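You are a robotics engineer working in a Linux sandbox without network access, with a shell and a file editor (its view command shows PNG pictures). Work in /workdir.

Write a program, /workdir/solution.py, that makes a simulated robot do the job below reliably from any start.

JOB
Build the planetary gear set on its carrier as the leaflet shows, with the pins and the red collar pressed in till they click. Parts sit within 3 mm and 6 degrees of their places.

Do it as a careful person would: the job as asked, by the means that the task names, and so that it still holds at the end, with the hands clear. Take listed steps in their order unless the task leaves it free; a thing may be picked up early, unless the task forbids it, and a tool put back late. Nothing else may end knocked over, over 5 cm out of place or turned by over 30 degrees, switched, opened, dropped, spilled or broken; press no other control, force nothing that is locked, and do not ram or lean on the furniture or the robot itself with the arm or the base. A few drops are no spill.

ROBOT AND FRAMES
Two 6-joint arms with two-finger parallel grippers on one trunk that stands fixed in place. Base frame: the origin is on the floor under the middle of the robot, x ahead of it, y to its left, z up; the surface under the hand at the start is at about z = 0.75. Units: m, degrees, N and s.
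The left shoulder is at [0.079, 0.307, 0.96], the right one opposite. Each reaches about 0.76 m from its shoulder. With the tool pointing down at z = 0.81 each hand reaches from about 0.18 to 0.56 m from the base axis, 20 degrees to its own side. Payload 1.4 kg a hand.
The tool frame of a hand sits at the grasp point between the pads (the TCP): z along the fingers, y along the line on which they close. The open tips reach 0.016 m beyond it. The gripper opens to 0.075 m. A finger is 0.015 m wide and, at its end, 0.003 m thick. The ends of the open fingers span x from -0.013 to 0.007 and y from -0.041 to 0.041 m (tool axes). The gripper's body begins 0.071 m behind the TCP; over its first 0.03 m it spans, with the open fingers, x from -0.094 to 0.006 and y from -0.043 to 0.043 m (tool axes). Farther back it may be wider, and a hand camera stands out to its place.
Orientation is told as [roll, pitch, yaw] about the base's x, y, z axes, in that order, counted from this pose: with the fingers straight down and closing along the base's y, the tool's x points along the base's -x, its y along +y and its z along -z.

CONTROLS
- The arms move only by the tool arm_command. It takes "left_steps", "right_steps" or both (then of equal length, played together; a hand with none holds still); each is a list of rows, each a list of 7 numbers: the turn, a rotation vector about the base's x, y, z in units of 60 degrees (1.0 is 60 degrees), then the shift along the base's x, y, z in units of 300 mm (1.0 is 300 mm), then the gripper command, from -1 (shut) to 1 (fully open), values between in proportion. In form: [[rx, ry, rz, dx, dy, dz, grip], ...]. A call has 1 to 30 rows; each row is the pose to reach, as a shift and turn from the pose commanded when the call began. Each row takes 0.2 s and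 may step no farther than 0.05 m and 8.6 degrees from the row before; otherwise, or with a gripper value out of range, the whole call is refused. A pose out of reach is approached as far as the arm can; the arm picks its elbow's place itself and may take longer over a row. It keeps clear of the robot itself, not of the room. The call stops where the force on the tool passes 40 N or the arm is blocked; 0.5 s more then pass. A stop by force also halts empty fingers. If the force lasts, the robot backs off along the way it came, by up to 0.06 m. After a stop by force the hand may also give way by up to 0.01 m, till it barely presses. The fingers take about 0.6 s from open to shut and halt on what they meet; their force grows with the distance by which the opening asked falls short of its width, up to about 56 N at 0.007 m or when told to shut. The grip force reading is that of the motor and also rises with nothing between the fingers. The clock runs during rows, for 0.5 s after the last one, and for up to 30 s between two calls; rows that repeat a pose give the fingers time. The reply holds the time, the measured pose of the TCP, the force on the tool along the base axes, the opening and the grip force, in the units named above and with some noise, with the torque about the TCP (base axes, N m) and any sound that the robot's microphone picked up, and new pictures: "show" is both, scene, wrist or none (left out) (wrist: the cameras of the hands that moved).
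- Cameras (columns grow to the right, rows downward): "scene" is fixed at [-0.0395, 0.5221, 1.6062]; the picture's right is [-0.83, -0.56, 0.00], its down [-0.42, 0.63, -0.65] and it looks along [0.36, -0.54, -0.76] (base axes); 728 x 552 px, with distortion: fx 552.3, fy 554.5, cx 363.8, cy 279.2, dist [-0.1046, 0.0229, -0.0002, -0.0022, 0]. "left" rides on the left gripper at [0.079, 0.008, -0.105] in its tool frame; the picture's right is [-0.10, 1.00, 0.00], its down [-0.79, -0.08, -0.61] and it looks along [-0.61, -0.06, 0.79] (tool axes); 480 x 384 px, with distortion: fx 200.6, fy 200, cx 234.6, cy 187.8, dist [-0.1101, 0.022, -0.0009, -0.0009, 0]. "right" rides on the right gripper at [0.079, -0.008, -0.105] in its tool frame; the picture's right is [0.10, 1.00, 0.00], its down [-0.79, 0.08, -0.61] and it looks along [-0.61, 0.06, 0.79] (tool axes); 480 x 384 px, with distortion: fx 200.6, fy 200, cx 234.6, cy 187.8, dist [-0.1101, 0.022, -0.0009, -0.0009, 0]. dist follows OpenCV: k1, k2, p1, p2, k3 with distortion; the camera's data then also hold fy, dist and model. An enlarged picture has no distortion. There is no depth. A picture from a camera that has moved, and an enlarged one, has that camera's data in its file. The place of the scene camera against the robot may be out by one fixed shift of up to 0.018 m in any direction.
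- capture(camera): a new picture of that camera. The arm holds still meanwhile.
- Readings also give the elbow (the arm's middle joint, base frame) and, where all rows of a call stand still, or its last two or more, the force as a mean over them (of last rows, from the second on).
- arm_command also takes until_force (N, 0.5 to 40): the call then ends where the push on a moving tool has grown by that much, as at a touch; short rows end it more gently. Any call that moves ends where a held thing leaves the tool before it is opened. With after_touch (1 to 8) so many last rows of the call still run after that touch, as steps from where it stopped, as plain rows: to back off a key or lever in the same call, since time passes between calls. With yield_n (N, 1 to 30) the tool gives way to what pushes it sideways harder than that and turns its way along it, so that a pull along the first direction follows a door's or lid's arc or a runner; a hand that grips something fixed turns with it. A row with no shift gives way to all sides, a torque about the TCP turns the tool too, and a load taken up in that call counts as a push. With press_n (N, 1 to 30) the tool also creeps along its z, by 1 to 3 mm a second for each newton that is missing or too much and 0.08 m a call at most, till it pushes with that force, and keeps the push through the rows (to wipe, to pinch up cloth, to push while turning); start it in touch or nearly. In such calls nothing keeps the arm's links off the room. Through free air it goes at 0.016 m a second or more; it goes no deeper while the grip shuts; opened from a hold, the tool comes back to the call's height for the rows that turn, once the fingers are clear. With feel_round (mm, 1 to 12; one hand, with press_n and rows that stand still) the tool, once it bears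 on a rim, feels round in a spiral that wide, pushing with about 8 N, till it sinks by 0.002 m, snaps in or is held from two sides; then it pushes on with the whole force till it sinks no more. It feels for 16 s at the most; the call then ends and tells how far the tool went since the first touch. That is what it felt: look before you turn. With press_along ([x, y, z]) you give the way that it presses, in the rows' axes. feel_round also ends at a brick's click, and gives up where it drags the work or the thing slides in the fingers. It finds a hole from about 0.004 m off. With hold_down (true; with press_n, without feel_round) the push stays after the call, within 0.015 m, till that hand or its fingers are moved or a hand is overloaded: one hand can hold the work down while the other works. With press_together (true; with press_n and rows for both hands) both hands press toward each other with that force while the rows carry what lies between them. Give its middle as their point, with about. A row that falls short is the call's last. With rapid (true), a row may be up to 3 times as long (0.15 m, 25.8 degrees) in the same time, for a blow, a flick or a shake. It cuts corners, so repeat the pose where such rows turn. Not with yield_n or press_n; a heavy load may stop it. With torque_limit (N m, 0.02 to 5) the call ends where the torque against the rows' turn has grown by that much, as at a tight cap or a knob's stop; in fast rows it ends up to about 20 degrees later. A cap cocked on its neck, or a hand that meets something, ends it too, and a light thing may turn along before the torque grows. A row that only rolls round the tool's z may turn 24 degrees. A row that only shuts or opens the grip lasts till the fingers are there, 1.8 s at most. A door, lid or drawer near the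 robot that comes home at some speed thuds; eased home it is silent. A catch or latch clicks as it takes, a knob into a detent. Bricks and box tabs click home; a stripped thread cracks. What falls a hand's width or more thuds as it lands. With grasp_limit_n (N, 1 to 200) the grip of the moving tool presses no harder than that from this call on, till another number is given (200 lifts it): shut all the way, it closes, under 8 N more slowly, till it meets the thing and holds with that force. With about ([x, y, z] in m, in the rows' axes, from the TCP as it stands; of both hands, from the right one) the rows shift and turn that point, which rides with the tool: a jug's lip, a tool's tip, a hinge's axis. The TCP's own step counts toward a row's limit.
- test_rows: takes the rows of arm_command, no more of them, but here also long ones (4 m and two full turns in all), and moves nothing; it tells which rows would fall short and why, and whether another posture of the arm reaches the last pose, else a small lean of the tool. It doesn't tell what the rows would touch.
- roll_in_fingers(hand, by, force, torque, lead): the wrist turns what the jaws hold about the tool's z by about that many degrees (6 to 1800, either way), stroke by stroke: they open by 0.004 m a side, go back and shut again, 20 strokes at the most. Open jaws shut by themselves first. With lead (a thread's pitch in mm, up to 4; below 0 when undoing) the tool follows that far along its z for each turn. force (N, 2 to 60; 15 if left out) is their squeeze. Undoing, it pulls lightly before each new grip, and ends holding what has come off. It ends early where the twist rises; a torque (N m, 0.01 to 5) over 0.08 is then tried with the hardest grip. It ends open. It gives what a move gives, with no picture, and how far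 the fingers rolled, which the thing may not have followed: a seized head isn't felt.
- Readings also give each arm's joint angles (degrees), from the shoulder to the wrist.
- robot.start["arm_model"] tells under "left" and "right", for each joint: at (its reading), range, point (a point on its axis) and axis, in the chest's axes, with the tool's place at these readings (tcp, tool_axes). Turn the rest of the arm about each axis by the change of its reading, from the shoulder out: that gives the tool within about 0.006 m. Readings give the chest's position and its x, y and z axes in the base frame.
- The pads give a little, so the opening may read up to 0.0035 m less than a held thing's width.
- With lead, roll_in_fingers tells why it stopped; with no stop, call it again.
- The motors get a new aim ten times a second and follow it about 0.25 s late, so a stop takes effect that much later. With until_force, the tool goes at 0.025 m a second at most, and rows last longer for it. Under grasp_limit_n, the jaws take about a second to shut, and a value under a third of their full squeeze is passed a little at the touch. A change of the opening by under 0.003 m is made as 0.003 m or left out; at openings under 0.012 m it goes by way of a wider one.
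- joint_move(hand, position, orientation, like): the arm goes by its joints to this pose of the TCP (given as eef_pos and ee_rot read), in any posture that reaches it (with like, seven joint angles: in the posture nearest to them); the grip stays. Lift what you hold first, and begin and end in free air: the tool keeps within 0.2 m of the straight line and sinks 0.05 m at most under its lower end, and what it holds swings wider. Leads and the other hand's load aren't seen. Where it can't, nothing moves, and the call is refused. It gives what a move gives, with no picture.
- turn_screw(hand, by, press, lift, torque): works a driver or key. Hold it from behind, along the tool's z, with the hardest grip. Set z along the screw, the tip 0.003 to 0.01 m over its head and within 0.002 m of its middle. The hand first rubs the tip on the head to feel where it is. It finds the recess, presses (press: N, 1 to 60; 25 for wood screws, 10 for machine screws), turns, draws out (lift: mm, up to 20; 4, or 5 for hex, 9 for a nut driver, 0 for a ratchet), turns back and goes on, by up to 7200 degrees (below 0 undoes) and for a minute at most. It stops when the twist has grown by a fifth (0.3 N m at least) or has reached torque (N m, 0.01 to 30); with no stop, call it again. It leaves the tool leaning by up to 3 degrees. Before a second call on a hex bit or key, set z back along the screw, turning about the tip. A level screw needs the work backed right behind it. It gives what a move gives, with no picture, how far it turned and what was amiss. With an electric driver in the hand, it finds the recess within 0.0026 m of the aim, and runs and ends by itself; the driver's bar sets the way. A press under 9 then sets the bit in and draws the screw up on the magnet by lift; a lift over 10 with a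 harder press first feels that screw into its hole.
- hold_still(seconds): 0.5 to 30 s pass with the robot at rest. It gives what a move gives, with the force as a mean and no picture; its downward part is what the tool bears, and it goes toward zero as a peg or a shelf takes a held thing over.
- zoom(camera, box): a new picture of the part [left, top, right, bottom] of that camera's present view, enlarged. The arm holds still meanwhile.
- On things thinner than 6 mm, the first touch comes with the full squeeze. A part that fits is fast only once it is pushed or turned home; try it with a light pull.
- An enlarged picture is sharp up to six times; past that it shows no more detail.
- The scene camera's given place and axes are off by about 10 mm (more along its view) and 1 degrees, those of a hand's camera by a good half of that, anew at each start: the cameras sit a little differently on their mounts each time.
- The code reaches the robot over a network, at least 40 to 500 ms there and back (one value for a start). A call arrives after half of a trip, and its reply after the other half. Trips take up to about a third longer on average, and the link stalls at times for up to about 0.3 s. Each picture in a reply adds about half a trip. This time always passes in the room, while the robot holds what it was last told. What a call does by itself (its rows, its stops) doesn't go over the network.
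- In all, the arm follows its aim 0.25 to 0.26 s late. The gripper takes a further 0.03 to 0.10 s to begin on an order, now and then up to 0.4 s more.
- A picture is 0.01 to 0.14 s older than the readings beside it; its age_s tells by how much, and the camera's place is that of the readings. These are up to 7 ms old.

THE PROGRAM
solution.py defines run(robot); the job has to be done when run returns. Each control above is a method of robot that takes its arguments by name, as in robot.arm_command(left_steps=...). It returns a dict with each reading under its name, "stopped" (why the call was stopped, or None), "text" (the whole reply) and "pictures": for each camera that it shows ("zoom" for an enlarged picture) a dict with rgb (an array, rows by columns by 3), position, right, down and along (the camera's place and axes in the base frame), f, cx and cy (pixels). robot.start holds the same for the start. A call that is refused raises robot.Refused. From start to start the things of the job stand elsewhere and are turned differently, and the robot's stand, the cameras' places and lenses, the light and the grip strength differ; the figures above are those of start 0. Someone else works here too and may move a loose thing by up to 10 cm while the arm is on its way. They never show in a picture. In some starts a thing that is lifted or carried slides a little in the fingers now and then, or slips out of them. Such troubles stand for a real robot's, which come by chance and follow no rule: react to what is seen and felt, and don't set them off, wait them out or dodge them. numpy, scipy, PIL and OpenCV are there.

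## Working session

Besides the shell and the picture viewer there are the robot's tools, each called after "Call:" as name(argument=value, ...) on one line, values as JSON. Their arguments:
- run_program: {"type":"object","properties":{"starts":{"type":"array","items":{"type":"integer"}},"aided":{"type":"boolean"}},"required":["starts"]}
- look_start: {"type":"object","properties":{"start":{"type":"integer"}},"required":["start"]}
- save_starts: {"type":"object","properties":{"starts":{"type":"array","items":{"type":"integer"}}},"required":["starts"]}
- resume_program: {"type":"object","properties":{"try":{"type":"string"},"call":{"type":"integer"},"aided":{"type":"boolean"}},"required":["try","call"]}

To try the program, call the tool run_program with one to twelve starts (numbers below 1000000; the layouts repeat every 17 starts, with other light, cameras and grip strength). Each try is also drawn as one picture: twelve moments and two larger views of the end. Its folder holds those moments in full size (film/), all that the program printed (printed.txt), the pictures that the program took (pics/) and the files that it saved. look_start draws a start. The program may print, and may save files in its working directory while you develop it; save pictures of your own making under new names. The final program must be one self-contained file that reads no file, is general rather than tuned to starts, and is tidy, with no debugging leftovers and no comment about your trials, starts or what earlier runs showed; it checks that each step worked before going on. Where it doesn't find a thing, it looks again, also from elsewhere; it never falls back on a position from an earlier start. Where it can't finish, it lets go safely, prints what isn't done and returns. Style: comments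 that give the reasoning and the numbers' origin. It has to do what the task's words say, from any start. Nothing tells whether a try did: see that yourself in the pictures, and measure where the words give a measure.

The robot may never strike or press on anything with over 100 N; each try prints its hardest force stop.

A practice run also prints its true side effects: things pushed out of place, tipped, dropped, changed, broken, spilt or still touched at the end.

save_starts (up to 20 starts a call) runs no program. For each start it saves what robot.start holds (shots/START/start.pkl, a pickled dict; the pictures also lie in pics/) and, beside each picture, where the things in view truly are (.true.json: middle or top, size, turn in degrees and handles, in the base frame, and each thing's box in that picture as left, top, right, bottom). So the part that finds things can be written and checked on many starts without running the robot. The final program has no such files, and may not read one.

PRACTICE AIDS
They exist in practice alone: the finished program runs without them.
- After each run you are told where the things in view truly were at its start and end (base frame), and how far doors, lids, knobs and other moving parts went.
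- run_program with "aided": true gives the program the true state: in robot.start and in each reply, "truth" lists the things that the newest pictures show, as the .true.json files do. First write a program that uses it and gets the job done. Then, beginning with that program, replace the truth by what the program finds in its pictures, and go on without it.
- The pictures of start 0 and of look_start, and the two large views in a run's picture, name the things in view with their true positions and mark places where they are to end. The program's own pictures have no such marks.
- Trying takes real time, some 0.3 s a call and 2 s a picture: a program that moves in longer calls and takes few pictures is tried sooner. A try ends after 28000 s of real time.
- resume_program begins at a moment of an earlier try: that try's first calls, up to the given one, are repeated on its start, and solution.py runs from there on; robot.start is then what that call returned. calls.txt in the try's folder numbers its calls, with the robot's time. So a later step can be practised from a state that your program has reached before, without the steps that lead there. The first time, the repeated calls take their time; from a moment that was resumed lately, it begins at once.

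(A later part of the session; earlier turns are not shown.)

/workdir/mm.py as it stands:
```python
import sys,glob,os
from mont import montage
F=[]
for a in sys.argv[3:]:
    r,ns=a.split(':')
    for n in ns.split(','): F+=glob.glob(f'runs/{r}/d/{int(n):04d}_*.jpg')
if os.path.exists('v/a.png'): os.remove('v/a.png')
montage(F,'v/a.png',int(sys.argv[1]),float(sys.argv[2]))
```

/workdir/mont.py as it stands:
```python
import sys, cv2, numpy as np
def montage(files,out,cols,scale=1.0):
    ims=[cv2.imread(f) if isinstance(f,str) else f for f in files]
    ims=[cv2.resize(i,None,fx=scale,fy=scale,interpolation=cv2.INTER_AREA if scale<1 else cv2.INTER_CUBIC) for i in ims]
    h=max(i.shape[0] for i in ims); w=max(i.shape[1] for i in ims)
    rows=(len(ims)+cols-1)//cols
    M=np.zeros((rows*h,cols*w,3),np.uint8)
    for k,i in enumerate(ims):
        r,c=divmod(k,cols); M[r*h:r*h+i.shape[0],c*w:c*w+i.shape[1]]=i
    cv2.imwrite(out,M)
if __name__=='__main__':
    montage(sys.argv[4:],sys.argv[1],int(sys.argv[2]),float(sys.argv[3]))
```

```bash
cd /workdir && ./lg 030_start7 660 860 | head -150
```

```text
 660    travel left [-0.5 1.2 -2.3 -0.1 0.1 0.1] [0.7 0.2 -0.5]
 661 spot pin [7.3 6.7] [-1.5 -5.2 2.4 1.0 -0.6 0.1] [383.2 154.4 746.4] pinion pin [386.0 152.0 756.0] yaw -123.0 tilt 90
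 661 socket 0.73 0.10
 661 options []
 661 options [50.3 62.9]
 663 PICK left pin [384.1 147.6 759.3 -32.5 -17.0 -0.0] 0.00
 664    travel left [0.7 0.4 2.2 -0.4 -0.1 -0.1] [0.3 -0.1 0.3]
 665 spot pin [10.0] [2.4 4.9 1.0 0.1 -0.1 -0.5] [381.6 149.2 749.3] pinion pin [386.0 152.0 756.0] yaw -123.0 tilt 90
 666    sink 36.00 [-1.6 -2.8 0.8 -0.4 -0.1 0.2] [-0.4 -0.9 0.2] 51.30
 667    sink 27 [-0.2 -0.9 2.6 -0.4 -0.1 -0.1] [-0.9 0.6 0.1] 51.30
 668    sink 20 [0.1 -0.9 1.3 -0.4 -0.2 -0.1] [-0.4 -0.1 2.3] 51.30
 669    sink 15 [0.2 -0.6 6.0 -0.4 -0.2 -0.1] [-0.1 -1.2 3.7] 51.30
 669 TROUBLE the fingers could not get down to the pin
 670 options []
 670 options [53.8 61.8]
 671    travel left [-2.2 -1.4 -2.8 0.5 0.7 0.1] [0.4 0.6 0.7]
 672 spot pin [7.4 6.7] [-1.5 -2.2 1.4 0.4 -0.3 0.4] [384.2 154.0 750.3] pinion pin [386.0 152.0 756.0] yaw -123.0 tilt 90
 672 socket 0.63 0.09
 672 options []
 672 options [48.2 59.8]
 674 PICK left pin [385.7 156.7 761.3 57.3 -35.0 0.0] 0.00
 676    travel left [0.5 -1.7 1.7 0.0 -0.5 -0.1] [-0.2 -0.4 0.0]
 677 spot pin [10.0] [0.7 3.2 -4.4 -2.4 1.5 -0.1] [382.6 151.8 751.8] pinion pin [386.0 152.0 756.0] yaw -123.0 tilt 90
 678    sink 36.00 [-1.0 -2.0 -0.4 0.4 -0.3 -0.0] [-1.4 0.3 1.3] 27.50
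 679    sink 27 [-1.0 -0.9 1.3 0.3 0.0 -0.1] [-1.4 -0.7 0.4] 27.50
 680    sink 20 [-0.9 -0.1 1.6 0.2 0.3 -0.0] [-1.8 -0.9 0.7] 27.50
 681    sink 15 [-1.0 -0.4 6.3 -0.1 0.5 0.1] [-2.6 0.3 2.4] 27.50
 682    sink 12 [-1.2 -1.1 8.9 -1.2 0.8 0.3] [-1.6 0.1 5.6] 27.50
 682 TROUBLE the fingers could not get down to the pin
 683 options []
 683 options [60.7 67.0]
 684    travel left [-0.5 1.7 -1.7 0.1 0.6 -0.1] [0.7 0.0 -0.5]
 685 spot pin [9.0 8.4] [2.4 6.5 3.4 1.6 -1.0 0.5] [383.4 155.0 746.5] pinion pin [386.0 152.0 756.0] yaw -123.0 tilt 90
 685 socket -0.71 0.51
 685 options []
 685 options [50.2 57.2]
 687 PICK left pin [386.5 155.9 760.0 -82.4 -35.0 0.0] 0.70
 690    travel left [-0.4 0.1 -0.3 -0.2 -0.0 0.1] [0.7 -0.3 0.7]
 691 spot pin [10.0] [-1.8 -7.1 0.9 -0.5 0.3 -0.4] [385.7 161.6 750.5] pinion pin [386.0 152.0 756.0] yaw -123.0 tilt 90
 692    sink 36.00 [0.6 0.7 0.2 0.1 -0.1 0.1] [0.8 -0.3 0.0] 41.50
 693    sink 27 [0.3 -0.6 3.0 0.0 -0.1 -0.0] [-0.7 0.2 0.5] 41.50
 694    sink 20 [0.0 -0.3 1.2 0.0 -0.2 -0.0] [0.5 0.2 0.1] 41.50
 695    sink 15 [-0.1 -0.2 5.8 0.0 -0.2 -0.1] [-0.3 0.0 3.0] 41.50
 696    sink 12 [0.4 0.8 8.4 0.5 -0.3 -0.2] [-0.8 0.7 4.4] 41.50
 696 TROUBLE the fingers could not get down to the pin
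 697 options []
 697 options [54.1 55.8]
 698    travel left [-1.1 -1.2 0.5 0.5 -0.2 0.1] [0.1 -0.5 0.1]
 699 spot pin [9.7 8.8] [-1.0 -2.1 1.2 -0.0 0.0 0.0] [383.7 154.6 751.5] pinion pin [386.0 152.0 756.0] yaw -123.0 tilt 90
 699 socket -0.60 0.08
 699 options []
 699 options [50.7 59.0]
 701 PICK left pin [392.6 167.8 762.6 -122.7 31.0 -0.0] 0.00
 702    travel left [-1.1 -1.4 2.3 0.3 -0.2 -0.3] [-0.2 -0.4 0.1]
 703 spot pin [0.0] None [382.7 152.5 752.7] pinion pin [386.0 152.0 756.0] yaw -123.0 tilt 90
 703 TROUBLE the pin is no longer there
 705    travel left [0.4 0.9 0.8 -0.3 0.2 0.0] [-1.1 0.7 0.1]
 706 FOUND pin [384.0 155.6 755.8] pinion pin [386.0 152.0 756.0] yaw -123.0 tilt 90
 706 options []
 706 options [40.6 54.3]
 707    travel left [-2.1 -0.7 -2.4 0.5 0.4 -0.0] [2.2 -1.0 -0.5]
 708 spot pin [7.5 6.8] [1.0 -0.4 0.3 1.2 -0.8 0.9] [384.0 155.6 755.8] pinion pin [386.0 152.0 756.0] yaw -123.0 tilt 90
 708 socket 0.64 0.09
 708 options []
 708 options [33.1 53.3]
 710 PICK left pin [387.8 160.2 766.2 57.4 -35.0 0.0] 0.00
 712    travel left [-1.0 -1.1 1.7 0.1 -0.6 -0.3] [1.0 -0.5 0.0]
 713 spot pin [10.0] [-1.9 -0.1 -4.8 -1.8 1.2 -0.1] [384.7 155.4 756.6] pinion pin [386.0 152.0 756.0] yaw -123.0 tilt 90
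 714    sink 36.00 [-0.9 -2.0 0.7 0.4 -0.3 -0.2] [0.5 -1.4 1.1] 27.50
 715    sink 27 [-1.7 -0.1 1.6 0.4 -0.0 -0.2] [-1.2 -0.4 -1.0] 27.50
 716    sink 20 [-0.9 0.2 -0.1 0.3 0.1 -0.3] [-1.7 0.3 1.1] 27.50
 717    sink 15 [-0.3 0.2 1.9 0.3 0.0 -0.3] [-2.3 0.1 1.8] 27.50
 718    sink 12 [-0.4 -0.1 4.6 -0.0 0.1 -0.4] [-2.2 0.9 2.1] 27.50
 719 spot pin [9.7] [0.5 -1.2 -4.2 -1.1 0.7 -0.1] [382.9 155.3 751.1] pinion pin [386.0 152.0 756.0] yaw -123.0 tilt 90
 720    sink 9 [-0.5 -0.1 11.7 -1.4 1.1 0.7] [-2.5 2.9 6.2] 27.20
 720 TROUBLE the fingers could not get down to the pin
 721 options []
 721 options [56.9 66.5]
 722    travel left [-1.6 1.7 -2.3 -0.2 0.8 0.2] [1.4 -0.4 0.2]
 723 spot pin [9.0 8.3] [3.0 8.2 3.2 0.9 -0.6 0.4] [383.3 154.0 746.5] pinion pin [386.0 152.0 756.0] yaw -123.0 tilt 90
 723 socket -0.71 0.51
 723 options []
 723 options [50.4 57.4]
 725 PICK left pin [387.0 156.6 759.5 -82.4 -35.0 0.0] 0.70
 728    travel left [-1.2 0.6 -0.3 -0.1 0.1 0.1] [0.4 -0.6 -0.3]
 729 spot pin [10.0] [-2.5 -8.3 1.2 -0.6 0.4 -0.5] [386.3 162.3 750.0] pinion pin [386.0 152.0 756.0] yaw -123.0 tilt 90
 730    sink 36.00 [-0.1 2.1 -0.8 0.2 0.0 -0.0] [-0.4 -0.2 0.0] 41.50
 731    sink 27 [-0.4 -0.1 2.2 0.3 -0.0 -0.1] [-0.9 1.2 0.1] 41.50
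 732    sink 20 [0.0 -0.7 1.5 0.2 -0.1 -0.1] [-1.4 2.1 1.6] 41.50
 733    sink 15 [0.1 -0.5 6.2 0.2 -0.1 -0.1] [-1.0 -0.2 2.1] 41.50
 734    sink 12 [0.2 0.2 8.5 0.5 -0.2 -0.2] [-1.0 -0.3 4.2] 41.50
 734 TROUBLE the fingers could not get down to the pin
 735 options []
 735 options [50.2 55.6]
 736    travel left [-1.6 -1.0 -0.7 0.2 0.2 -0.1] [0.2 -0.6 0.6]
 737 spot pin [9.7 8.7] [-0.9 -1.8 1.3 -0.0 0.0 0.2] [383.6 154.1 751.4] pinion pin [386.0 152.0 756.0] yaw -123.0 tilt 90
 737 socket -0.61 0.07
 737 options []
 737 options [48.5 54.0]
 740    travel left [-0.5 -3.0 2.3 -0.3 -0.3 -0.4] [-0.2 0.2 0.9]
 741 spot pin [10.0 9.2] [1.5 3.7 2.3 1.3 -0.8 0.2] [382.7 152.3 752.7] pinion pin [386.0 152.0 756.0] yaw -123.0 tilt 90
 741 socket 0.41 0.35
 741 options []
 741 options [50.8 51.7]
 743    travel left [0.5 -1.8 2.5 -0.1 -0.3 -0.0] [0.7 -0.3 0.8]
 744 spot pin [10.0 8.8] [-1.1 -1.2 0.8 -0.5 0.3 -0.5] [384.3 156.0 754.5] pinion pin [386.0 152.0 756.0] yaw -123.0 tilt 90
 744 socket -0.45 0.08
 744 options []
 744 options [43.4 50.5]
 746 PICK left pin [385.5 153.3 765.5 -33.1 -17.0 -0.0] 0.00
 747    travel left [0.4 0.7 0.0 -0.5 -0.2 0.2] [-1.8 0.1 -0.2]
 748 spot pin [10.0] [0.3 -0.6 -2.7 1.0 -0.6 0.3] [383.0 154.9 755.5] pinion pin [386.0 152.0 756.0] yaw -123.0 tilt 90
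 749    sink 36.00 [0.8 0.5 1.2 -0.2 -0.2 0.2] [-1.7 0.1 0.1] 51.30
 750    sink 27 [1.2 -0.5 2.3 -0.4 -0.4 0.3] [-0.1 0.1 0.7] 51.30
 751    sink 20 [-0.8 -0.4 -0.5 -0.0 -0.1 0.0] [-1.1 0.6 -0.1] 51.30
 752    sink 15 [-0.6 -0.3 3.3 -0.0 -0.1 -0.0] [-1.0 -0.1 4.0] 51.30
 752 TROUBLE the fingers could not get down to the pin
 753 options []
 753 options [53.4 54.4]
 754    travel left [-1.9 -1.4 -2.2 0.2 0.4 -0.1] [0.6 -1.2 -0.2]
 755 spot pin [9.6 8.7] [0.1 -0.4 1.6 -1.2 0.8 0.1] [383.5 154.2 752.4] pinion pin [386.0 152.0 756.0] yaw -123.0 tilt 90
 755 socket -0.62 0.08
 755 options []
 755 options [50.5 51.8]
 758    travel left [0.7 -1.5 1.7 -0.3 -0.4 -0.0] [0.8 -0.2 0.7]
 759 spot pin [9.0 8.3] [-0.3 0.1 3.1 0.3 -0.2 0.2] [383.5 153.8 754.4] pinion pin [386.0 152.0 756.0] yaw -123.0 tilt 90
 759 socket 0.68 0.39
 759 options []
 759 options [44.9 48.1]
 761 PICK left pin [385.7 152.3 767.5 -32.5 -17.0 0.0] 0.00
 763    travel left [-1.1 -1.8 -1.1 -0.1 0.1 -0.1] [0.8 -1.2 -0.9]
 764 spot pin [10.0] [0.4 0.3 -3.8 1.4 -0.9 -0.1] [383.3 153.9 757.4] pinion pin [386.0 152.0 756.0] yaw -123.0 tilt 90
 765    sink 36.00 [0.1 -0.3 0.8 -0.2 0.1 0.3] [0.4 -1.0 -0.1] 51.30
 766    sink 27 [0.8 -1.2 2.7 -0.4 -0.3 0.2] [0.0 0.5 0.2] 51.30
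 767    sink 20 [0.3 -0.9 0.5 -0.4 -0.3 0.2] [-0.3 0.3 0.1] 51.30
 768    sink 15 [-0.2 -0.6 2.6 -0.3 -0.2 0.2] [0.3 -0.5 2.9] 51.30
 769    sink 12 [-0.1 -0.7 5.4 -0.3 -0.2 0.2] [2.5 -1.7 4.3] 51.30
 770 spot pin [9.9] [0.7 -0.9 -4.0 1.9 -1.2 0.8] [383.6 154.3 753.1] pinion pin [386.0 152.0 756.0] yaw -123.0 tilt 90
 771    sink 9 [-0.8 -0.0 11.9 -0.5 -0.1 -0.3] [0.6 -1.3 3.8] 51.30
 771 TROUBLE the fingers could not get down to the pin
 772 options []
 772 options [60.7 59.6]
 774    travel left [-0.7 0.2 -0.3 -0.0 0.3 -0.1] [1.0 0.7 0.0]
 776    travel right [2.0 -1.0 2.7 0.1 -0.1 -0.1] [0.7 1.3 0.1]
 777 spot pin [8.0 7.7] [1.4 9.2 3.7 -0.8 0.5 -2.0] [384.6 153.3 748.3] pinion pin [386.0 152.0 756.0] yaw -123.0 tilt 90
 777 socket 0.61 0.43
 777 options []
 777 options [55.3 52.6]
 779 PICK right pin [384.3 158.2 762.3 76.2 28.0 0.0] 0.35
 780    travel right [3.7 -1.6 2.1 0.2 -0.3 -0.7] [-0.4 -0.6 0.2]
```

```bash
cd /workdir && cat src/m2_arm.py | sed -n 1,249p
```

```text
# ---------------------------------------------------------------------- arms

OPEN = 75.0                                 # widest opening of the fingers
# Stiffness of the joints in N mm per radian, from how far they yield under a known push.
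STIFFNESS = np.array([75e3, 75e3, 75e3, 9.5e3, 9.5e3, 9.5e3])
# Beyond the motors, and so unseen by the readings: play in the swivel, and sag of shoulder, elbow
# and wrist (rows) as upper arm, forearm and hand (columns) stick out level. Both were measured
# by looking at things of known place from many postures.
PLAY = 0.15 * DEG
SAG = np.array([[0.75, 0.5, 0.25], [0, 0.55, 0.25], [0, 0, 0.6]]) * DEG


def read_pose(reply, side):
    roll, pitch, yaw = np.radians(reply[side + '_ee_rot'])
    return (shift(np.array(reply[side + '_eef_pos']) * 1000) @ spin(2, yaw) @ spin(1, pitch)
            @ spin(0, roll) @ spin(1, np.pi))


def frame(origin, axes):
    """Pose from an origin in metres and three axes, which come rounded."""
    T = shift(np.array(origin) * 1000)
    u, _, v = np.linalg.svd(np.transpose(axes))
    T[:3, :3] = u @ v
    return T


def picture_pose(picture):
    return frame(picture['position'], [picture[k] for k in ('right', 'down', 'along')])


class Chain:
    """Closed-form kinematics: a swivel, three joints that pitch, a side tilt and a roll."""
    AXES = (2, 1, 1, 1, 0, 2)

    def __init__(self, start, side):
        model = start['arm_model'][side]
        used = [i for i, axis in enumerate(model['axis']) if any(axis)]
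        chest = np.array(start['chest position'])
        point = (np.array(model['point'])[used] + chest) * 1000
        axis = np.array(model['axis'])[used]
        self.first_pose = tool = frame(model['tcp'] + chest, model['tool_axes'])
        wrist = point[5] + axis[5] * ((point[4] - point[5]) @ axis[5])
        self.base = np.r_[point[0, :2], point[1, 2]]
        self.crank = norm(point[1] - self.base)
        self.upper, self.fore, self.link = norm(np.diff([*point[1:4], wrist], axis=0))
        self.offset = -apply(inv(tool), wrist)
        q = self.solve(tool)
        sign = np.sign((self.jacobian(q)[3:].T * axis).sum(1))
        travel = np.radians(np.array(model['range']) - np.array(model['at'])[:, None])[used]
        self.low, self.high = np.sort(q[:, None] + sign[:, None] * travel).T

    def frames(self, q):
        steps = (self.base, self.crank * X, self.upper * Z, self.fore * Z, self.link * Z, 0 * Z)
        out = [np.eye(4)]
        for i, (step, axis) in enumerate(zip(steps, self.AXES)):
            out.append(out[-1] @ shift(step) @ spin(axis, q[..., i]))
        return out[1:] + [out[-1] @ shift(self.offset)]

    def pose(self, q):
        return self.frames(q)[-1]

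    def jacobian(self, q):
        *joints, tool = self.frames(q)
        axis = np.array([T[:3, k] for T, k in zip(joints, self.AXES)])
        lever = place_of(tool) - place_of(np.array(joints))
        return np.vstack([np.cross(axis, lever).T, axis.T])

    def solve(self, T):
        """Joint angles, elbow up; out of reach, those of the stretched arm."""
        wrist = place_of(T) - T[..., :3, :3] @ self.offset - self.base
        swivel = np.arctan2(wrist[..., 1], wrist[..., 0])
        M = spin(2, -swivel) @ T
        pitch = np.arctan2(M[..., 0, 2], M[..., 2, 2]) % (2 * np.pi)
        out = norm(wrist[..., :2]) - self.crank - self.link * np.sin(pitch)
        up = wrist[..., 2] - self.link * np.cos(pitch)
        a, b = self.upper, self.fore
        elbow = np.arccos(np.clip((out ** 2 + up ** 2 - a * a - b * b) / (2 * a * b), -1, 1))
        shoulder = np.arctan2(out, up) - np.arctan2(b * np.sin(elbow), a + b * np.cos(elbow))
        return np.stack([swivel, shoulder, elbow, pitch - shoulder - elbow,
                         -np.arcsin(np.clip(M[..., 1, 2], -1, 1)),
                         np.arctan2(M[..., 1, 0], M[..., 1, 1])], -1)


def joint_errors(q, errors):
    out = np.zeros_like(q) + errors[:6]
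    # Counted from a posture in the middle of the work, so that the offsets stay small.
    level = np.sin(np.cumsum(q[..., 1:4], -1)) - [0.4, 0.9, 0.3]
    out[..., 1:4] += level @ SAG.T * (1 + errors[15:])
    return out


class Hand:
    """One arm with its gripper and camera.

    The readings come from the motors and miss the true pose by an offset in each joint and a
    shift of the whole arm; the camera sits a little off its nominal mount. These errors are
    measured on the carrier and the fingertips, and all poses that a Hand takes or gives are
    corrected by them.
    """

    def __init__(self, robot, side):
        self.robot, self.side = robot, side
        self.chain = Chain(robot.start, side)
        self.lens = robot.start['pictures'][side]
        self.nominal_mount = inv(self.chain.first_pose) @ picture_pose(self.lens)
        self.errors = np.zeros(18)          # 6 joints, 3 shift, 6 camera mount, 3 extra sag
        self.opening = OPEN                 # as commanded
        self.q = self.chain.solve(self.chain.first_pose)
        self.aim = self.q.copy()            # joint angles of the commanded pose
        self.clicked = False                # whether a part has been heard to snap in
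        self.take_reading(robot.start)
        self.held, self.in_hand = None, np.eye(4)   # a part, and its pose in tool axes
        self.held_gap = 0.0
        self.lead = np.zeros(6)             # what the command adds to make up for friction and sag

    def note_pose(self, T):
        q = self.chain.solve(T)
        q[0] = np.clip(self.q[0], q[0] - PLAY, q[0] + PLAY)
        self.q = q

    def take_reading(self, reply):
        self.note_pose(read_pose(reply, self.side))
        self.gap = reply[self.side + '_finger_gap'] * 1000
        self.force = np.array(reply[self.side + '_ft_force'])
        self.stopped = reply['stopped'] or 'out of reach' in reply['text']
        self.clicked |= any(sound in str(reply.get('heard')) for sound in ('snap', 'click'))

    def tool(self, q=None, errors=None):
        q = self.q if q is None else q
        errors = self.errors if errors is None else errors
        return shift(errors[6:9]) @ self.chain.pose(q + joint_errors(q, errors))

    def mount(self, errors=None):
        return moved(self.nominal_mount, (self.errors if errors is None else errors)[9:15])

    def camera(self, q=None, errors=None):
        return self.tool(q, errors) @ self.mount(errors)

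    def joints(self, T):
        true = self.chain.solve(shift(-self.errors[6:9]) @ T)
        return true - joint_errors(true - joint_errors(true, self.errors), self.errors)

    def leeway(self, T):
        """Angle left to the nearest joint limit. An arm that is stretched, or whose wrist is
        over its own base, follows badly; both count as limits."""
        q = self.joints(T)
        room = np.minimum(q - self.chain.low, self.chain.high - q).min(-1)
        wrist = norm((place_of(self.chain.frames(q)[4]) - self.chain.base)[..., :2])
        return np.minimum(np.minimum(room, q[..., 2] - 16 * DEG), (wrist - 130) / 200)

    @property
    def load(self):
        return self.held.shape.weight if self.held else 0.0

    def command_for(self, q, push=0.0):
        """Joint angles to command so that the soft arm comes to rest at q, bears its load and
        pushes down with this force (N). Just commanding a lower pose would also shove sideways,
        so each joint is bent by what it yields."""
        force = (self.load - push) * Z
        lever = self.chain.pose(q)[:3, :3] @ place_of(self.in_hand)
        q = q + self.chain.jacobian(q).T @ np.r_[force, np.cross(lever, force)] / STIFFNESS
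        q = self.chain.solve(moved(self.chain.pose(q), self.lead))
        return np.clip(q, self.chain.low + 0.5 * DEG, self.chain.high - 0.5 * DEG)

    def rows(self, aims):
        """These joint angles as the robot takes them: shifts and turns from the present command."""
        origin, grip = self.chain.pose(self.aim), float(min(2 * self.opening / OPEN - 1, 1))
        steps = np.array([change(origin, T) for T in self.chain.pose(np.array(aims))])
        rows = np.c_[steps[:, 3:] / (60 * DEG), steps[:, :3] / 300, np.full(len(steps), grip)]
        return {self.side + '_steps': rows.tolist()}

    def send(self, aims, **options):
        self.take_reading(self.robot.arm_command(**self.rows(aims), **options))
        self.aim = aims[-1]
        if self.stopped:                    # the robot then commands the pose it has got to
            self.aim, self.lead = self.q.copy(), np.zeros(6)
        if self.held and self.gap < self.held_gap - 5:
            part = self.held
            part.pose = self.tool() @ self.in_hand
            self.held, self.in_hand = None, np.eye(4)
            raise Missing('the %s slipped out of the fingers' % part.shape.name, part)

    def play(self, aims):
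        """Commands these joint angles, one to a row, with rows filled in wherever a step would
        pass the robot's limit of 50 mm or 8.6 degrees."""
        todo = [self.aim]
        for aim in aims:
            poses = self.chain.pose(np.linspace(todo[-1], aim, 5))
            step = np.max([norm(change(A, B).reshape(2, 3)) for A, B in zip(poses, poses[1:])], 0)
            count = int(max(4 * step / [44, 7.6 * DEG])) + 1
            todo += list(np.linspace(todo[-1], aim, count + 1)[1:])
        for first in range(1, len(todo), 30):
            self.send(todo[first:first + 30])
            if self.stopped:
                return

    def follow(self, path, pace=1.0):
        """Runs along a path of joint angles, easing in and out so that the soft arm doesn't swing.
        At pace 1 a row averages 22 mm or 4 degrees."""
        path = np.array([self.aim] + [self.command_for(q) for q in path])
        poses = self.chain.pose(path)
        steps = np.array([norm(change(A, B).reshape(2, 3)) for A, B in zip(poses, poses[1:])])
        length = np.r_[0, np.cumsum((steps / [22, 4 * DEG]).max(1) + 1e-9)]
        count = int(length[-1] / pace) + 2
        eased = (1 - np.cos(np.pi * np.arange(1, count + 1) / count)) / 2 * length[-1]
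        aims = np.transpose([np.interp(eased, length, column) for column in path.T])
        self.play([*aims, aims[-1], aims[-1]])  # two more rows let the arm come to rest

    def go(self, goal, pace=0.5):
        """Moves the tool along a straight line."""
        start = self.tool()
        step = change(start, goal)
        count = int(max(norm(step[:3]) / 10, norm(step[3:]) / (5 * DEG))) + 1
        self.follow([self.joints(moved(start, step * (k + 1) / count)) for k in range(count)], pace)

    def correct(self, goal):
        """Adds part of the present miss to the lead; all of it would overshoot, because friction
        lets go in jerks. The robot itself leaves turns under half a degree undone."""
        miss = change(self.tool() @ self.in_hand, goal @ self.in_hand)
        miss[3:] *= norm(miss[3:]) > 0.6 * DEG
        limit = np.r_[[30] * 3, [10 * DEG] * 3]
        self.lead = np.clip(self.lead + 0.65 * miss, -limit, limit)

    def push(self, goal, force):
        self.play(np.linspace(self.aim, self.command_for(self.joints(goal), force), 5)[1:])

    def feel_in(self, force):
        """Has the robot feel round on a rim, and then push down till nothing sinks any more."""
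        self.send([self.aim] * 3, press_n=force, feel_round=4, press_along=[0, 0, -1])
        dbg.log('FEEL', [v for k, v in dbg.P.last.items() if 'first touch' in k])  #D

    def grip(self, opening):
        self.opening = opening
        self.play([self.aim] * 2)

    def look(self, point, radius):
        """An enlarged picture that takes in this radius round a point."""
        lens = self.lens
        seen = apply(inv(self.camera()), np.asarray(point, float))
        # Past six times, a box 64 pixels high, enlarging shows no more.
        half = np.array([1.25, 1]) * np.clip(lens['f'] * radius / max(seen[2], 1), 32, 190)
        size = np.array(lens['rgb'].shape[1::-1])
        middle = np.clip(project(lens, seen), half, size - half)
        box = [int(round(v)) for v in (*(middle - half), *(middle + half))]
        picture = self.robot.zoom(camera=self.side, box=box)['pictures']['zoom']
        self.note_pose(picture_pose(picture) @ inv(self.nominal_mount))
        return View(picture, self, point)
```

```bash
cd /workdir && rm -f v/a.png && python3 mm.py 3 0.6 030_start7:661,665,677,685,691,719 2>&1 | tail -3; ls runs/030_start7 | head; ls runs/030_start7/film
```

```text
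calls.txt
ck_survey.pkl
d
film
film.png
log.txt
maps.pkl
pics
printed.txt
solution.py
00_0s.png
01_56s.png
02_95s.png
03_181s.png
04_309s.png
05_426s.png
06_657s.png
07_855s.png
08_1056s.png
09_1302s.png
10_1521s.png
11_1869s.png
```

View /workdir/v/a.png

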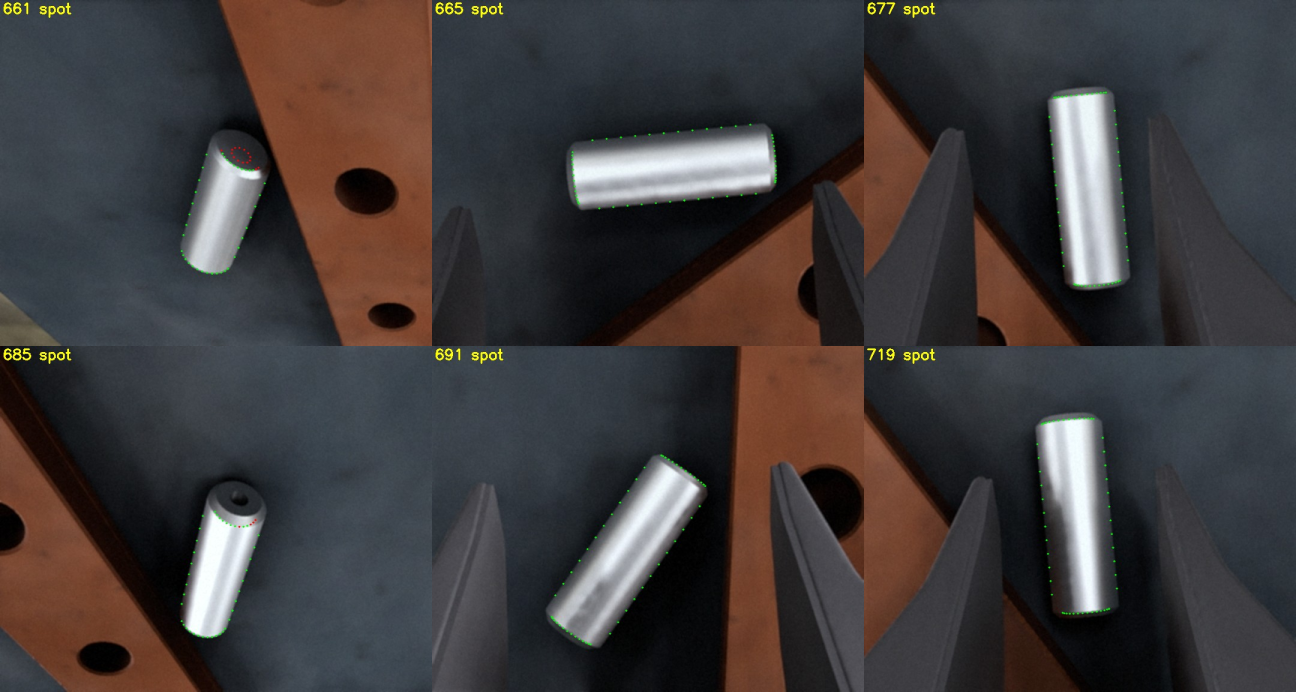

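```bash
cd /workdir && cat src/m5_bench.py src/m6_worker.py; cat o20.py; cat off.py
```

```text
# --------------------------------------------------------------------- bench

# Front, half width and top of the plate that the arms stand on, from where the robot stops short.
PLATE = np.array([168.0, 440.0, 846.0])
LOW, TRAY = 22.0, 6.0                       # height of racks and loose things; of the tray's plate
UNSEEN = 90.0                               # height allowed for where no picture reaches
TALL, SLOPE = 290.0, 2.3                    # the leaflet's stand: its height, and rise over run


def off_plate(points):
    return (abs(points) - PLATE).max(-1)


def behind_plate(points, eye):
    """Which points on the bench the robot's plate hides from an eye above it."""
    share = (PLATE[2] - points[..., 2:]) / np.maximum(eye[..., 2:] - points[..., 2:], 1)
    crossing = points + share.clip(0, 1) * (eye - points)
    return ((np.minimum(crossing[..., 0], points[..., 0] + 25) < PLATE[0])
            & (abs(crossing[..., 1]) < PLATE[1]))


def disc(radius):
    return cv2.getStructuringElement(cv2.MORPH_ELLIPSE, (2 * radius + 1,) * 2)


def regions(view):
    """Splits a picture at its edges. Gives a picture of how blue each pixel is, and for each large
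    region its mask and how mottled it is; both in logarithms, which exposure leaves alone."""
    log = np.log(cv2.GaussianBlur(view.rgb, (0, 0), 1.3) + 20)
    slope = norm(np.dstack([cv2.Sobel(log, -1, 1, 0), cv2.Sobel(log, -1, 0, 1)])) / 8
    labels, _ = ndimage.label(ndimage.binary_opening(slope < 0.04, iterations=2))
    core = labels * (ndimage.distance_transform_edt(labels > 0) > 8)
    grey = log.mean(-1)
    band = abs(cv2.GaussianBlur(grey, (0, 0), 2) - cv2.GaussianBlur(grey, (0, 0), 4))
    large = np.flatnonzero(np.bincount(core.ravel())[1:] > 400) + 1
    return log[..., 2] - log[..., 0], [(labels == k, np.median(band[core == k])) for k in large]


class Bench:
    """The parts that are known, and a map of the heights of everything else."""
    CELL = 2.0

    def __init__(self):
        x, y = np.meshgrid(np.arange(-100, 1000, self.CELL), np.arange(-720, 780, self.CELL),
                           indexing='ij')
        self.spots = np.dstack([x, y, np.full_like(x, TABLE)])
        self.parts = []
        # Until the bench has been seen, all of it counts as crowded, and its back as tall.
        self.clutter = np.clip((x - 490) * SLOPE, 70, TALL).astype(np.float32)
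        self.bare = np.zeros(x.shape, bool)
        self.paper = np.zeros(x.shape, bool)
        self.seen = np.zeros(x.shape, bool)

    def of_kind(self, shape):
        return [part for part in self.parts if part.shape is shape]

    def cells(self, points):
        index = np.rint((points[..., :2] - self.spots[0, 0, :2]) / self.CELL).astype(int)
        return tuple(np.moveaxis(index.clip(0, np.array(self.bare.shape) - 1), -1, 0))

    def footprint(self, points):
        mask = np.zeros(self.bare.shape, np.uint8)
        corners = np.stack(self.cells(points)[::-1], -1).astype(np.int32)
        return cv2.fillConvexPoly(mask, cv2.convexHull(corners), 1) > 0

    def take_in(self, views):
        """Marks what the pictures of one camera show as bare mat and as paper. The mat is mottled
        (0.0035 and more) and paper is not (under 0.002); floor and wood are mottled too, but
        less blue by 0.2 and more."""
        split = [regions(view) for view in views]
        tint = np.percentile(np.concatenate([blue[mask] for blue, found in split
                                             for mask, mottle in found if mottle > 0.0028]), 85)
        for view, (blue, found) in zip(views, split):
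            kinds = np.ones(blue.shape, np.uint8)
            for mask, mottle in found:
                if mottle < 0.0022 and view.rgb[mask].mean() > 90:
                    kinds[mask] = 2
                elif mottle > 0.0028 and abs(np.median(blue[mask]) - tint) < 0.09:
                    kinds[mask & (abs(blue - tint) < 0.17)] = 3
            pixels = view.pixels(self.spots).astype(np.float32)
            kinds = cv2.remap(kinds, pixels, None, cv2.INTER_NEAREST)
            self.seen |= kinds > 0
            self.paper |= kinds == 2
            self.bare |= kinds == 3

    def map_clutter(self):
        """Whatever no picture shows as bare, and is no known part, stands on the bench. Sheets of
        paper lean back from their near edge."""
        taken = ~self.bare
        for part in self.parts:
            if part.shape not in (BEARING, STAR):       # these two lie on a tray, which stays
                mask = self.footprint(np.vstack(part.rims())).astype(np.uint8)
                taken &= cv2.dilate(mask, disc(5)) == 0
        taken = cv2.morphologyEx(taken.astype(np.uint8), cv2.MORPH_OPEN, disc(3)) > 0
        sheets = cv2.morphologyEx((self.paper & taken).astype(np.uint8), cv2.MORPH_CLOSE, disc(6))
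        sheets = cv2.morphologyEx(sheets, cv2.MORPH_OPEN, disc(12))
        sheets = cv2.morphologyEx(sheets, cv2.MORPH_CLOSE, np.ones((1, 75), np.uint8))  # drawings
        sheets = (cv2.dilate(sheets, disc(7)) > 0) & taken
        sheets |= ~self.seen & (self.clutter > 70)
        sheets = ndimage.binary_propagation(sheets, np.outer([0, 1, 1], [0, 1, 0]), taken)
        # The near edge is taken over a width of 120 mm, since a stand's sides are upright.
        behind = np.cumsum(ndimage.maximum_filter1d(sheets, 61), 0) * self.CELL
        self.clutter = np.where(sheets, (behind * SLOPE).clip(LOW, TALL), taken * LOW)
        self.clutter[~self.seen] = self.clutter[~self.seen].clip(UNSEEN)
        self.clutter = self.clutter.astype(np.float32)
        for part in self.parts:
            if part.shape in (BEARING, STAR):
                near = norm(self.spots - part.middle) < part.shape.radius + 45
                self.clutter[near & (self.clutter == LOW)] = TRAY

    def rails(self, part):
        """The way that the two rails under the bearing run, if this is the bearing and on the tray:
        across the line to the star plate. They are as long as the bearing is wide."""
        if part.shape is BEARING and part.middle[2] > TABLE + TRAY - 1:
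            for star in self.of_kind(STAR):
                return unit(np.cross(Z, star.middle - part.middle))
        return np.zeros(3)

    def relief(self, without=(), margin=2):
        """A function that tells how far points are above whatever lies within margin of them."""
        height = self.clutter + np.float32(TABLE)
        for part in self.parts:
            if part not in without:
                for rim in part.rims():
                    mask = self.footprint(rim)
                    height[mask] = np.maximum(height[mask], rim[:, 2].max())
        height = cv2.dilate(height, disc(int(margin / self.CELL)))
        return lambda points: points[..., 2] - height[self.cells(points)]

    def hidden(self, view, points, without):
        hidden = view.behind_fingers(points) | behind_plate(points, view.eye)
        hidden |= ~view.inside(view.pixels(points))
        for part in self.parts:
            if part not in without and len(points) and norm(part.middle - points[0]) < 220:
                hidden |= part.hides(points, view.eye)
        return hidden

    def outline(self, view, shape, without=()):
        """A function that gives the edges of a shape which this view would show at a pose."""
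        def visible(pose):
            edges = shape.seen_from(view.eye, pose)
            return edges[~self.hidden(view, apply(pose, edges[:, :3]), without)]
        return visible

    def teeth(self, view, shape, pose, without=()):
        """Gives how clearly a gear's teeth show, from 0 to 1, and its pose turned so that one of
        them points along x. Their ends are brighter than the gaps, which makes a wave."""
        count, radius, z = shape.teeth
        angle = np.arange(count * 8) * np.pi / (4 * count)
        points = apply(pose, radius * heading(angle) + z * Z)
        grey = np.log(view.sample(view.pixels(points)).mean(-1) + 20)
        wave = grey - ndimage.uniform_filter1d(grey, 8, mode='wrap')
        wave *= ~ndimage.maximum_filter1d(self.hidden(view, points, without), 8, mode='wrap')
        phase = wave @ np.exp(1j * count * angle)
        clarity = abs(phase) / np.sqrt((wave @ wave + 0.05) * max(np.count_nonzero(wave), 32) / 2)
        return clarity, pose @ spin(2, np.angle(phase) / count)


# ------------------------------------------------------ moving over the bench

ASLANT = unit(Z + 0.62 * heading(np.arange(12) * np.pi / 6))    # sides that show heights


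def grid(*axes):
    """All combinations of the values, as one flat array for each axis."""
    return [values.ravel() for values in np.meshgrid(*axes, indexing='ij')]


class Worker(Hand):
    """A hand that knows the bench and what it is holding."""

    def __init__(self, robot, side, bench):
        super().__init__(robot, side)
        self.bench = bench
        self.outward = np.sign(self.chain.base[1])

    def bearing(self, point):
        return np.arctan2(*(point - self.chain.base)[1::-1])

    def hull(self, opening=None):
        points = hand_hull(self.gap if opening is None else opening, self.mount())
        if self.held:
            points = np.vstack([points, *Part(self.held.shape, self.in_hand).rims()])
        return points

    def raised(self, q, height):
        """Joint angles with the tool lifted to this height, as nearly as the arm can."""
        T = self.tool(q)
        q = self.joints(shift(max(0, height - T[2, 3]) * Z) @ T)
        low = self.chain.low + 2 * DEG
        low[2] = 16 * DEG
        return np.clip(q, low, self.chain.high - 2 * DEG)

    def travel(self, goal):
        """Goes to a pose by the joints, over everything in the way but no higher than need be,
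        so that a part that is lost hasn't far to fall."""
        above, hull = self.bench.relief([self.held], margin=10), self.hull()
        ends = np.array([self.q, self.joints(goal)])
        lowest, best = self.tool(ends)[:, 2, 3].min(), None
        for height in lowest + np.r_[0:100:10, 100:301:25]:
            first, last = (self.raised(q, height) for q in ends)
            across = np.linspace(first, last, int(abs(last - first).max() / (2 * DEG)) + 2)
            points = apply(self.tool(across), hull)
            room = min(above(points).min(), off_plate(points).min() - 20)
            if best is None or room > best[0] + 1:
                best = room, across
            if room >= 10:
                break
        self.lead = np.zeros(6)
        self.follow([*best[1][::3], best[1][-1], ends[1]])
        dbg.log('   travel', self.side, dbg.d6(goal, self.tool()), self.force)  #D
        # Friction alone leaves the arm up to 12 mm off its goal, or reads as several newtons.
        astray = norm(change(goal, self.tool())[:3]) > 12
        if self.stopped or (astray and norm(self.force + self.load * Z) > 8):
            near = norm((self.bench.spots - place_of(self.tool()))[..., :2]) < 130
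            self.bench.clutter[near & (self.bench.clutter >= LOW)] += 40    # taller than thought
            raise Trouble('the %s hand met something on its way' % self.side)
        if astray or abs(self.q - ends[1]).max() > 2 * DEG:
            self.aim = self.command_for(self.q)     # the robot's command was not the one meant
            self.follow([ends[1]])

    def reaches(self, goal):
        """Asks the robot whether, with the fingers as they are, it gets there clear of itself. The
        command may have to lead the tool by some millimetres, which is allowed for."""
        q = self.joints(shift([-3, 0, -5]) @ goal)
        path = [*np.linspace(self.raised(self.q, 950), self.raised(q, 950), 6), q]
        return 'would meet' not in self.robot.test_rows(**self.rows(path))['text']

    def park(self):
        goal = tool_pose([270, 430 * self.outward, 970], 30 * DEG * self.outward, 15 * DEG)
        if norm(place_of(goal) - place_of(self.tool())) > 40:
            self.travel(goal)

    def viewpoints(self, point, distance, sides=(Z,)):
        """Free poses from which the camera sees a point ahead of the fingers; first those that
        are near, and that look from one of these sides."""
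        yaw, lean, side, stretch = grid(np.arange(-120, 121, 20) * DEG, np.arange(-10, 56, 8) * DEG,
                                        [-0.4, 0, 0.4], [1, 1.25, 1.6, 2])
        T = tool_pose(np.zeros(3), yaw + self.bearing(point), lean)
        # 0.45 up in the picture is midway between its upper border and the fingertips.
        ray = unit(np.c_[side, np.full_like(side, -0.45), np.ones_like(side)])
        seen = apply(self.mount(), ray * (distance * stretch)[:, None])
        T[:, :3, 3] = point - np.einsum('nij,nj->ni', T[:, :3, :3], seen)
        eye = place_of(T @ self.mount())
        usable = (self.leeway(T) > 4 * DEG) & ~behind_plate(point - 15 * X, eye - 40 * X)
        T, eye, stretch, side = T[usable], eye[usable], stretch[usable], side[usable]
        above = self.bench.relief([self.held], margin=16)
        sight = point + np.linspace(0.25, 1, 8)[:, None] * (eye - point)[:, None]
        points = apply(T, self.hull())
        free = (above(points).min(1) > 20) & (off_plate(points).min(1) > 35)
        askew = np.arccos((unit(eye - point) @ np.transpose(sides)).max(1).clip(max=1))
        cost = (askew / (22 * DEG)) ** 2 + 5 * np.log(stretch)
        cost += abs(side) + norm(self.joints(T) - self.q) / 2 + 10 * (above(sight).min(1) < -10)
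        return T[free][np.argsort(cost[free])]

    def face(self, point, distance, choice=0, sides=(Z,)):
        """Goes to where a point is seen well, if there is such a place. A higher choice looks
        from another side."""
        poses = self.viewpoints(point, distance, sides)[:60]
        if len(poses):
            self.travel(spread_out(poses, self.joints(poses), choice + 1)[-1])
        return len(poses) > 0

    def inspect(self, point, radius, distance, choice=0, sides=(Z,)):
        return self.look(point, radius) if self.face(point, distance, choice, sides) else None


def spread_out(things, places, count):
    """The first thing, and then each time the one farthest from those already chosen."""
    chosen = [0]
    while len(chosen) < count:
        chosen.append(norm(places[:, None] - places[chosen]).min(1).argmax())
    return things[chosen]
from off import *
import sys
ims=[]
for r in sys.argv[1:]:
    S=pickle.load(open(glob.glob(f'runs/{r}/ck_survey.pkl')[0],'rb'));job=Job(Fake(S['start']));dbg.restore(job,S,vars(lib));b=job.bench
    im=np.dstack([(b.clutter*255/290)*(b.clutter>22),b.bare*90+(b.clutter==TRAY)*60,((b.clutter>0)&(b.clutter<=22))*200]).astype(np.uint8)
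    im[b.clutter>22]+=np.array([0,0,60],np.uint8)
    for p in b.parts:
        for q in p.rims(): im[b.footprint(q)]=255
    ims.append(im[100:520][::-1,::-1])
    sc=S['start']['pictures']['scene']['rgb'][...,::-1]
    ims.append(cv2.resize(sc,(int(728*420/552),420)))
cv2.imwrite('v/a.png',np.vstack([np.hstack(ims[i:i+2]) for i in range(0,len(ims),2)]))
# offline helpers
import pickle,glob,json,re,cv2,numpy as np
from lib import *
from mont import montage
np.set_printoptions(precision=2,suppress=True,linewidth=170)
class Fake:
    Refused=KeyError
    def __init__(s,start): s.start=start
def mkview(hands,d):
    h=hands[d[0]];h.q=d[1];h.gap=d[2];v=View(d[3],h,d[4] if len(d)>4 else None)
    if v.target is None:
        r=v.pose[:3,:3]@[(240-d[3]['cx'])/d[3]['f'],(192-d[3]['cy'])/d[3]['f'],1];v.target=v.eye+r*(760-v.eye[2])/r[2]
    return v
def load(f):
    D=pickle.load(open(f,'rb'));b=Bench();H={s:Worker(Fake(D['start']),s,b) for s in('left','right')}
    for s in H:
        if s in D: H[s].errors=np.r_[D[s]['errors'],0,0,0][:18]
    return D,b,H
NAMES={'pinion pin':PIN,'planet pinion':PINION,'centre gear':SUN,'ring gear':RING,'lock collar':COLLAR,'needle thrust bearing':BEARING,'star plate':STAR}
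def truth(s):
    seen={}
    for f in sorted(glob.glob(f'/workdir/shots/{s%17}/**/*.true.json',recursive=True)):
        for t in json.load(open(f))['things']:
            if t['name'] in NAMES: seen[(t['name'],tuple(t['centre']))]=(NAMES[t['name']],np.array(t['centre'])*1000,t)
    L=list(seen.values());sp=[t for t in L if t[0] is STAR][0][1]
    return L,np.array([sp[0]+155,sp[1]-36,782])
def draw(v,E=None,T=None,s=2,im=None,agree=None,col=(0,255,0)):
    if im is None: im=cv2.resize(v.lens['rgb'][...,::-1],None,fx=s,fy=s,interpolation=cv2.INTER_CUBIC)
    if E is not None:
      for i,u in enumerate((v.pixels(apply(T,E[:,:3]))+.5)*s-.5):
        if abs(u).max()<1e4: cv2.circle(im,(int(u[0]*16),int(u[1]*16)),18,col if agree is None or agree[i]>.3 else (0,0,255),-1,cv2.LINE_AA,4)
    return im
def drawfit(f,s=2,im=None): return draw(f.view,f.edges,f.pose,s,im,f.agree)
def fitdims(make,p0,free,items,its=4,doubt=(20,20,20,.2,.2,.2)):
    """items: [view,pose]; make(p)->edges(eye)"""
    p=np.array(p0,float)
    for it in range(its):
        H=1e-3*np.eye(len(free));g=0;fits=[]
        for item in items:
            v,T=item[:2];db=item[2] if len(item)>2 else doubt
            def ol(T,p=None):
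                E=make(P if p is None else p)(apply(inv(T),v.eye));return E[~v.behind_fingers(apply(T,E[:,:3]))]
            P=p;f=refine(v,ol,T,db,prior=item[3] if len(item)>3 else None);item[1]=T=f.pose;fits.append(f);E=f.edges
            if len(E)<10: continue
            found,n,w=trace(v,E,T,3);X_=apply(T,E[:,:3]);u=v.pixels(X_);r=((found-u)*n).sum(1)
            Jt=np.stack([((v.pixels(X_+.01*e)-u)*n).sum(1)/.01 for e in np.eye(3)],1);J=np.c_[Jt,np.cross(X_-place_of(T),Jt)];Jp=[]
            for k in free:
                E2=ol(T,p+1e-3*np.eye(len(p))[k]);j=norm(E[:,None,:3]-E2[None,:,:3]).argmin(1);d=((v.pixels(apply(T,E2[j,:3]))-u)*n).sum(1)/1e-3;Jp.append(np.where(abs(d)<100,d,0))
            Jp=np.array(Jp).T;W=w/(1+(r/1.5)**2);B=np.diag(1/np.array(db)**2)
            Jp=Jp-J@np.linalg.solve((J.T*W)@J+B,(J.T*W)@Jp);H=H+(Jp.T*W)@Jp;g=g+(Jp.T*W)@r
        p[free]+=np.linalg.solve(H,g)
    return p,np.sqrt(np.diag(np.linalg.inv(H))),fits
def cropfit(f,size=330,rad=None):
    u=f.view.pixels(apply(f.pose,f.edges[:,:3])) if len(f.edges) else np.array([[0,0],[480,384.]]);c=(u.max(0)+u.min(0))/2;w=(u.max(0)-u.min(0)).max()*.75+8;s=size/(2*w)
    im=cv2.warpAffine(f.view.lens['rgb'][...,::-1].copy(),np.array([[s,0,-(c[0]-w)*s],[0,s,-(c[1]-w)*s]]),(size,size),flags=cv2.INTER_CUBIC)
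    if len(f.edges):
      for a,q in zip(f.agree,(u-c+w)*s): cv2.circle(im,(int(q[0]*16),int(q[1]*16)),16,(0,255,0) if a>.3 else (0,0,255),-1,cv2.LINE_AA,4)
    return im
def drawmap(b,s=.8):
    im=np.dstack([(b.clutter*255/290)*(b.clutter>22),b.bare*90+(b.clutter==TRAY)*60,((b.clutter>0)&(b.clutter<=22))*200]).astype(np.uint8)
    im[b.clutter>22]+=np.array([0,0,60],np.uint8)
    for p in b.parts:
        for r in p.rims(): im[b.footprint(r)]={PIN:(255,255,255),PINION:(0,255,255),SUN:(255,255,0),RING:(255,0,255)}.get(p.shape,(160,160,160))
    return cv2.resize(im[100:500,80:700][::-1,::-1],None,fx=s,fy=s,interpolation=cv2.INTER_AREA)
import lib,dbg
def ld(run,n):
    d=glob.glob(f'/workdir/runs/{run}*')[0];S=pickle.load(open((sorted(glob.glob(d+'/ck_*.pkl'))+glob.glob('/workdir/runs/017_'+d.split('_')[-1]+'/ck_*'))[0],'rb'));job=Job(Fake(S['start']));dbg.restore(job,S,vars(lib))
    side,q,gap,lens,target,S=pickle.load(open(d+'/d/%04d.pkl'%n,'rb'));dbg.restore(job,S,vars(lib));h=job.hands[side=='right'];h.q=q;h.gap=gap
    return job,h,View(lens,h,target)
def nearest(job,p,shape=None): return min([x for x in job.bench.parts if shape in(None,x.shape)],key=lambda x:norm(x.middle-p))
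def crop(v,p,r,size,*fits):
    c=v.pixels(p);w=r*v.lens['f']/apply(v.to_camera,p)[2];s=size/(2*w)
    im=cv2.warpAffine(v.lens['rgb'][...,::-1].copy(),np.array([[s,0,-(c[0]-w)*s],[0,s,-(c[1]-w)*s]]),(size,size),flags=cv2.INTER_CUBIC)
    for f in fits:
      if f is not None and len(f.edges):
        for a,q in zip(f.agree,(v.pixels(apply(f.pose,f.edges[:,:3]))-c+w)*s): cv2.circle(im,(int(q[0]*16),int(q[1]*16)),18,(0,255,0) if a>.3 else (0,0,255),-1,cv2.LINE_AA,4)
    return im
def label(im,t): cv2.putText(im,t,(3,14),0,.5,(0,255,255));return im
```

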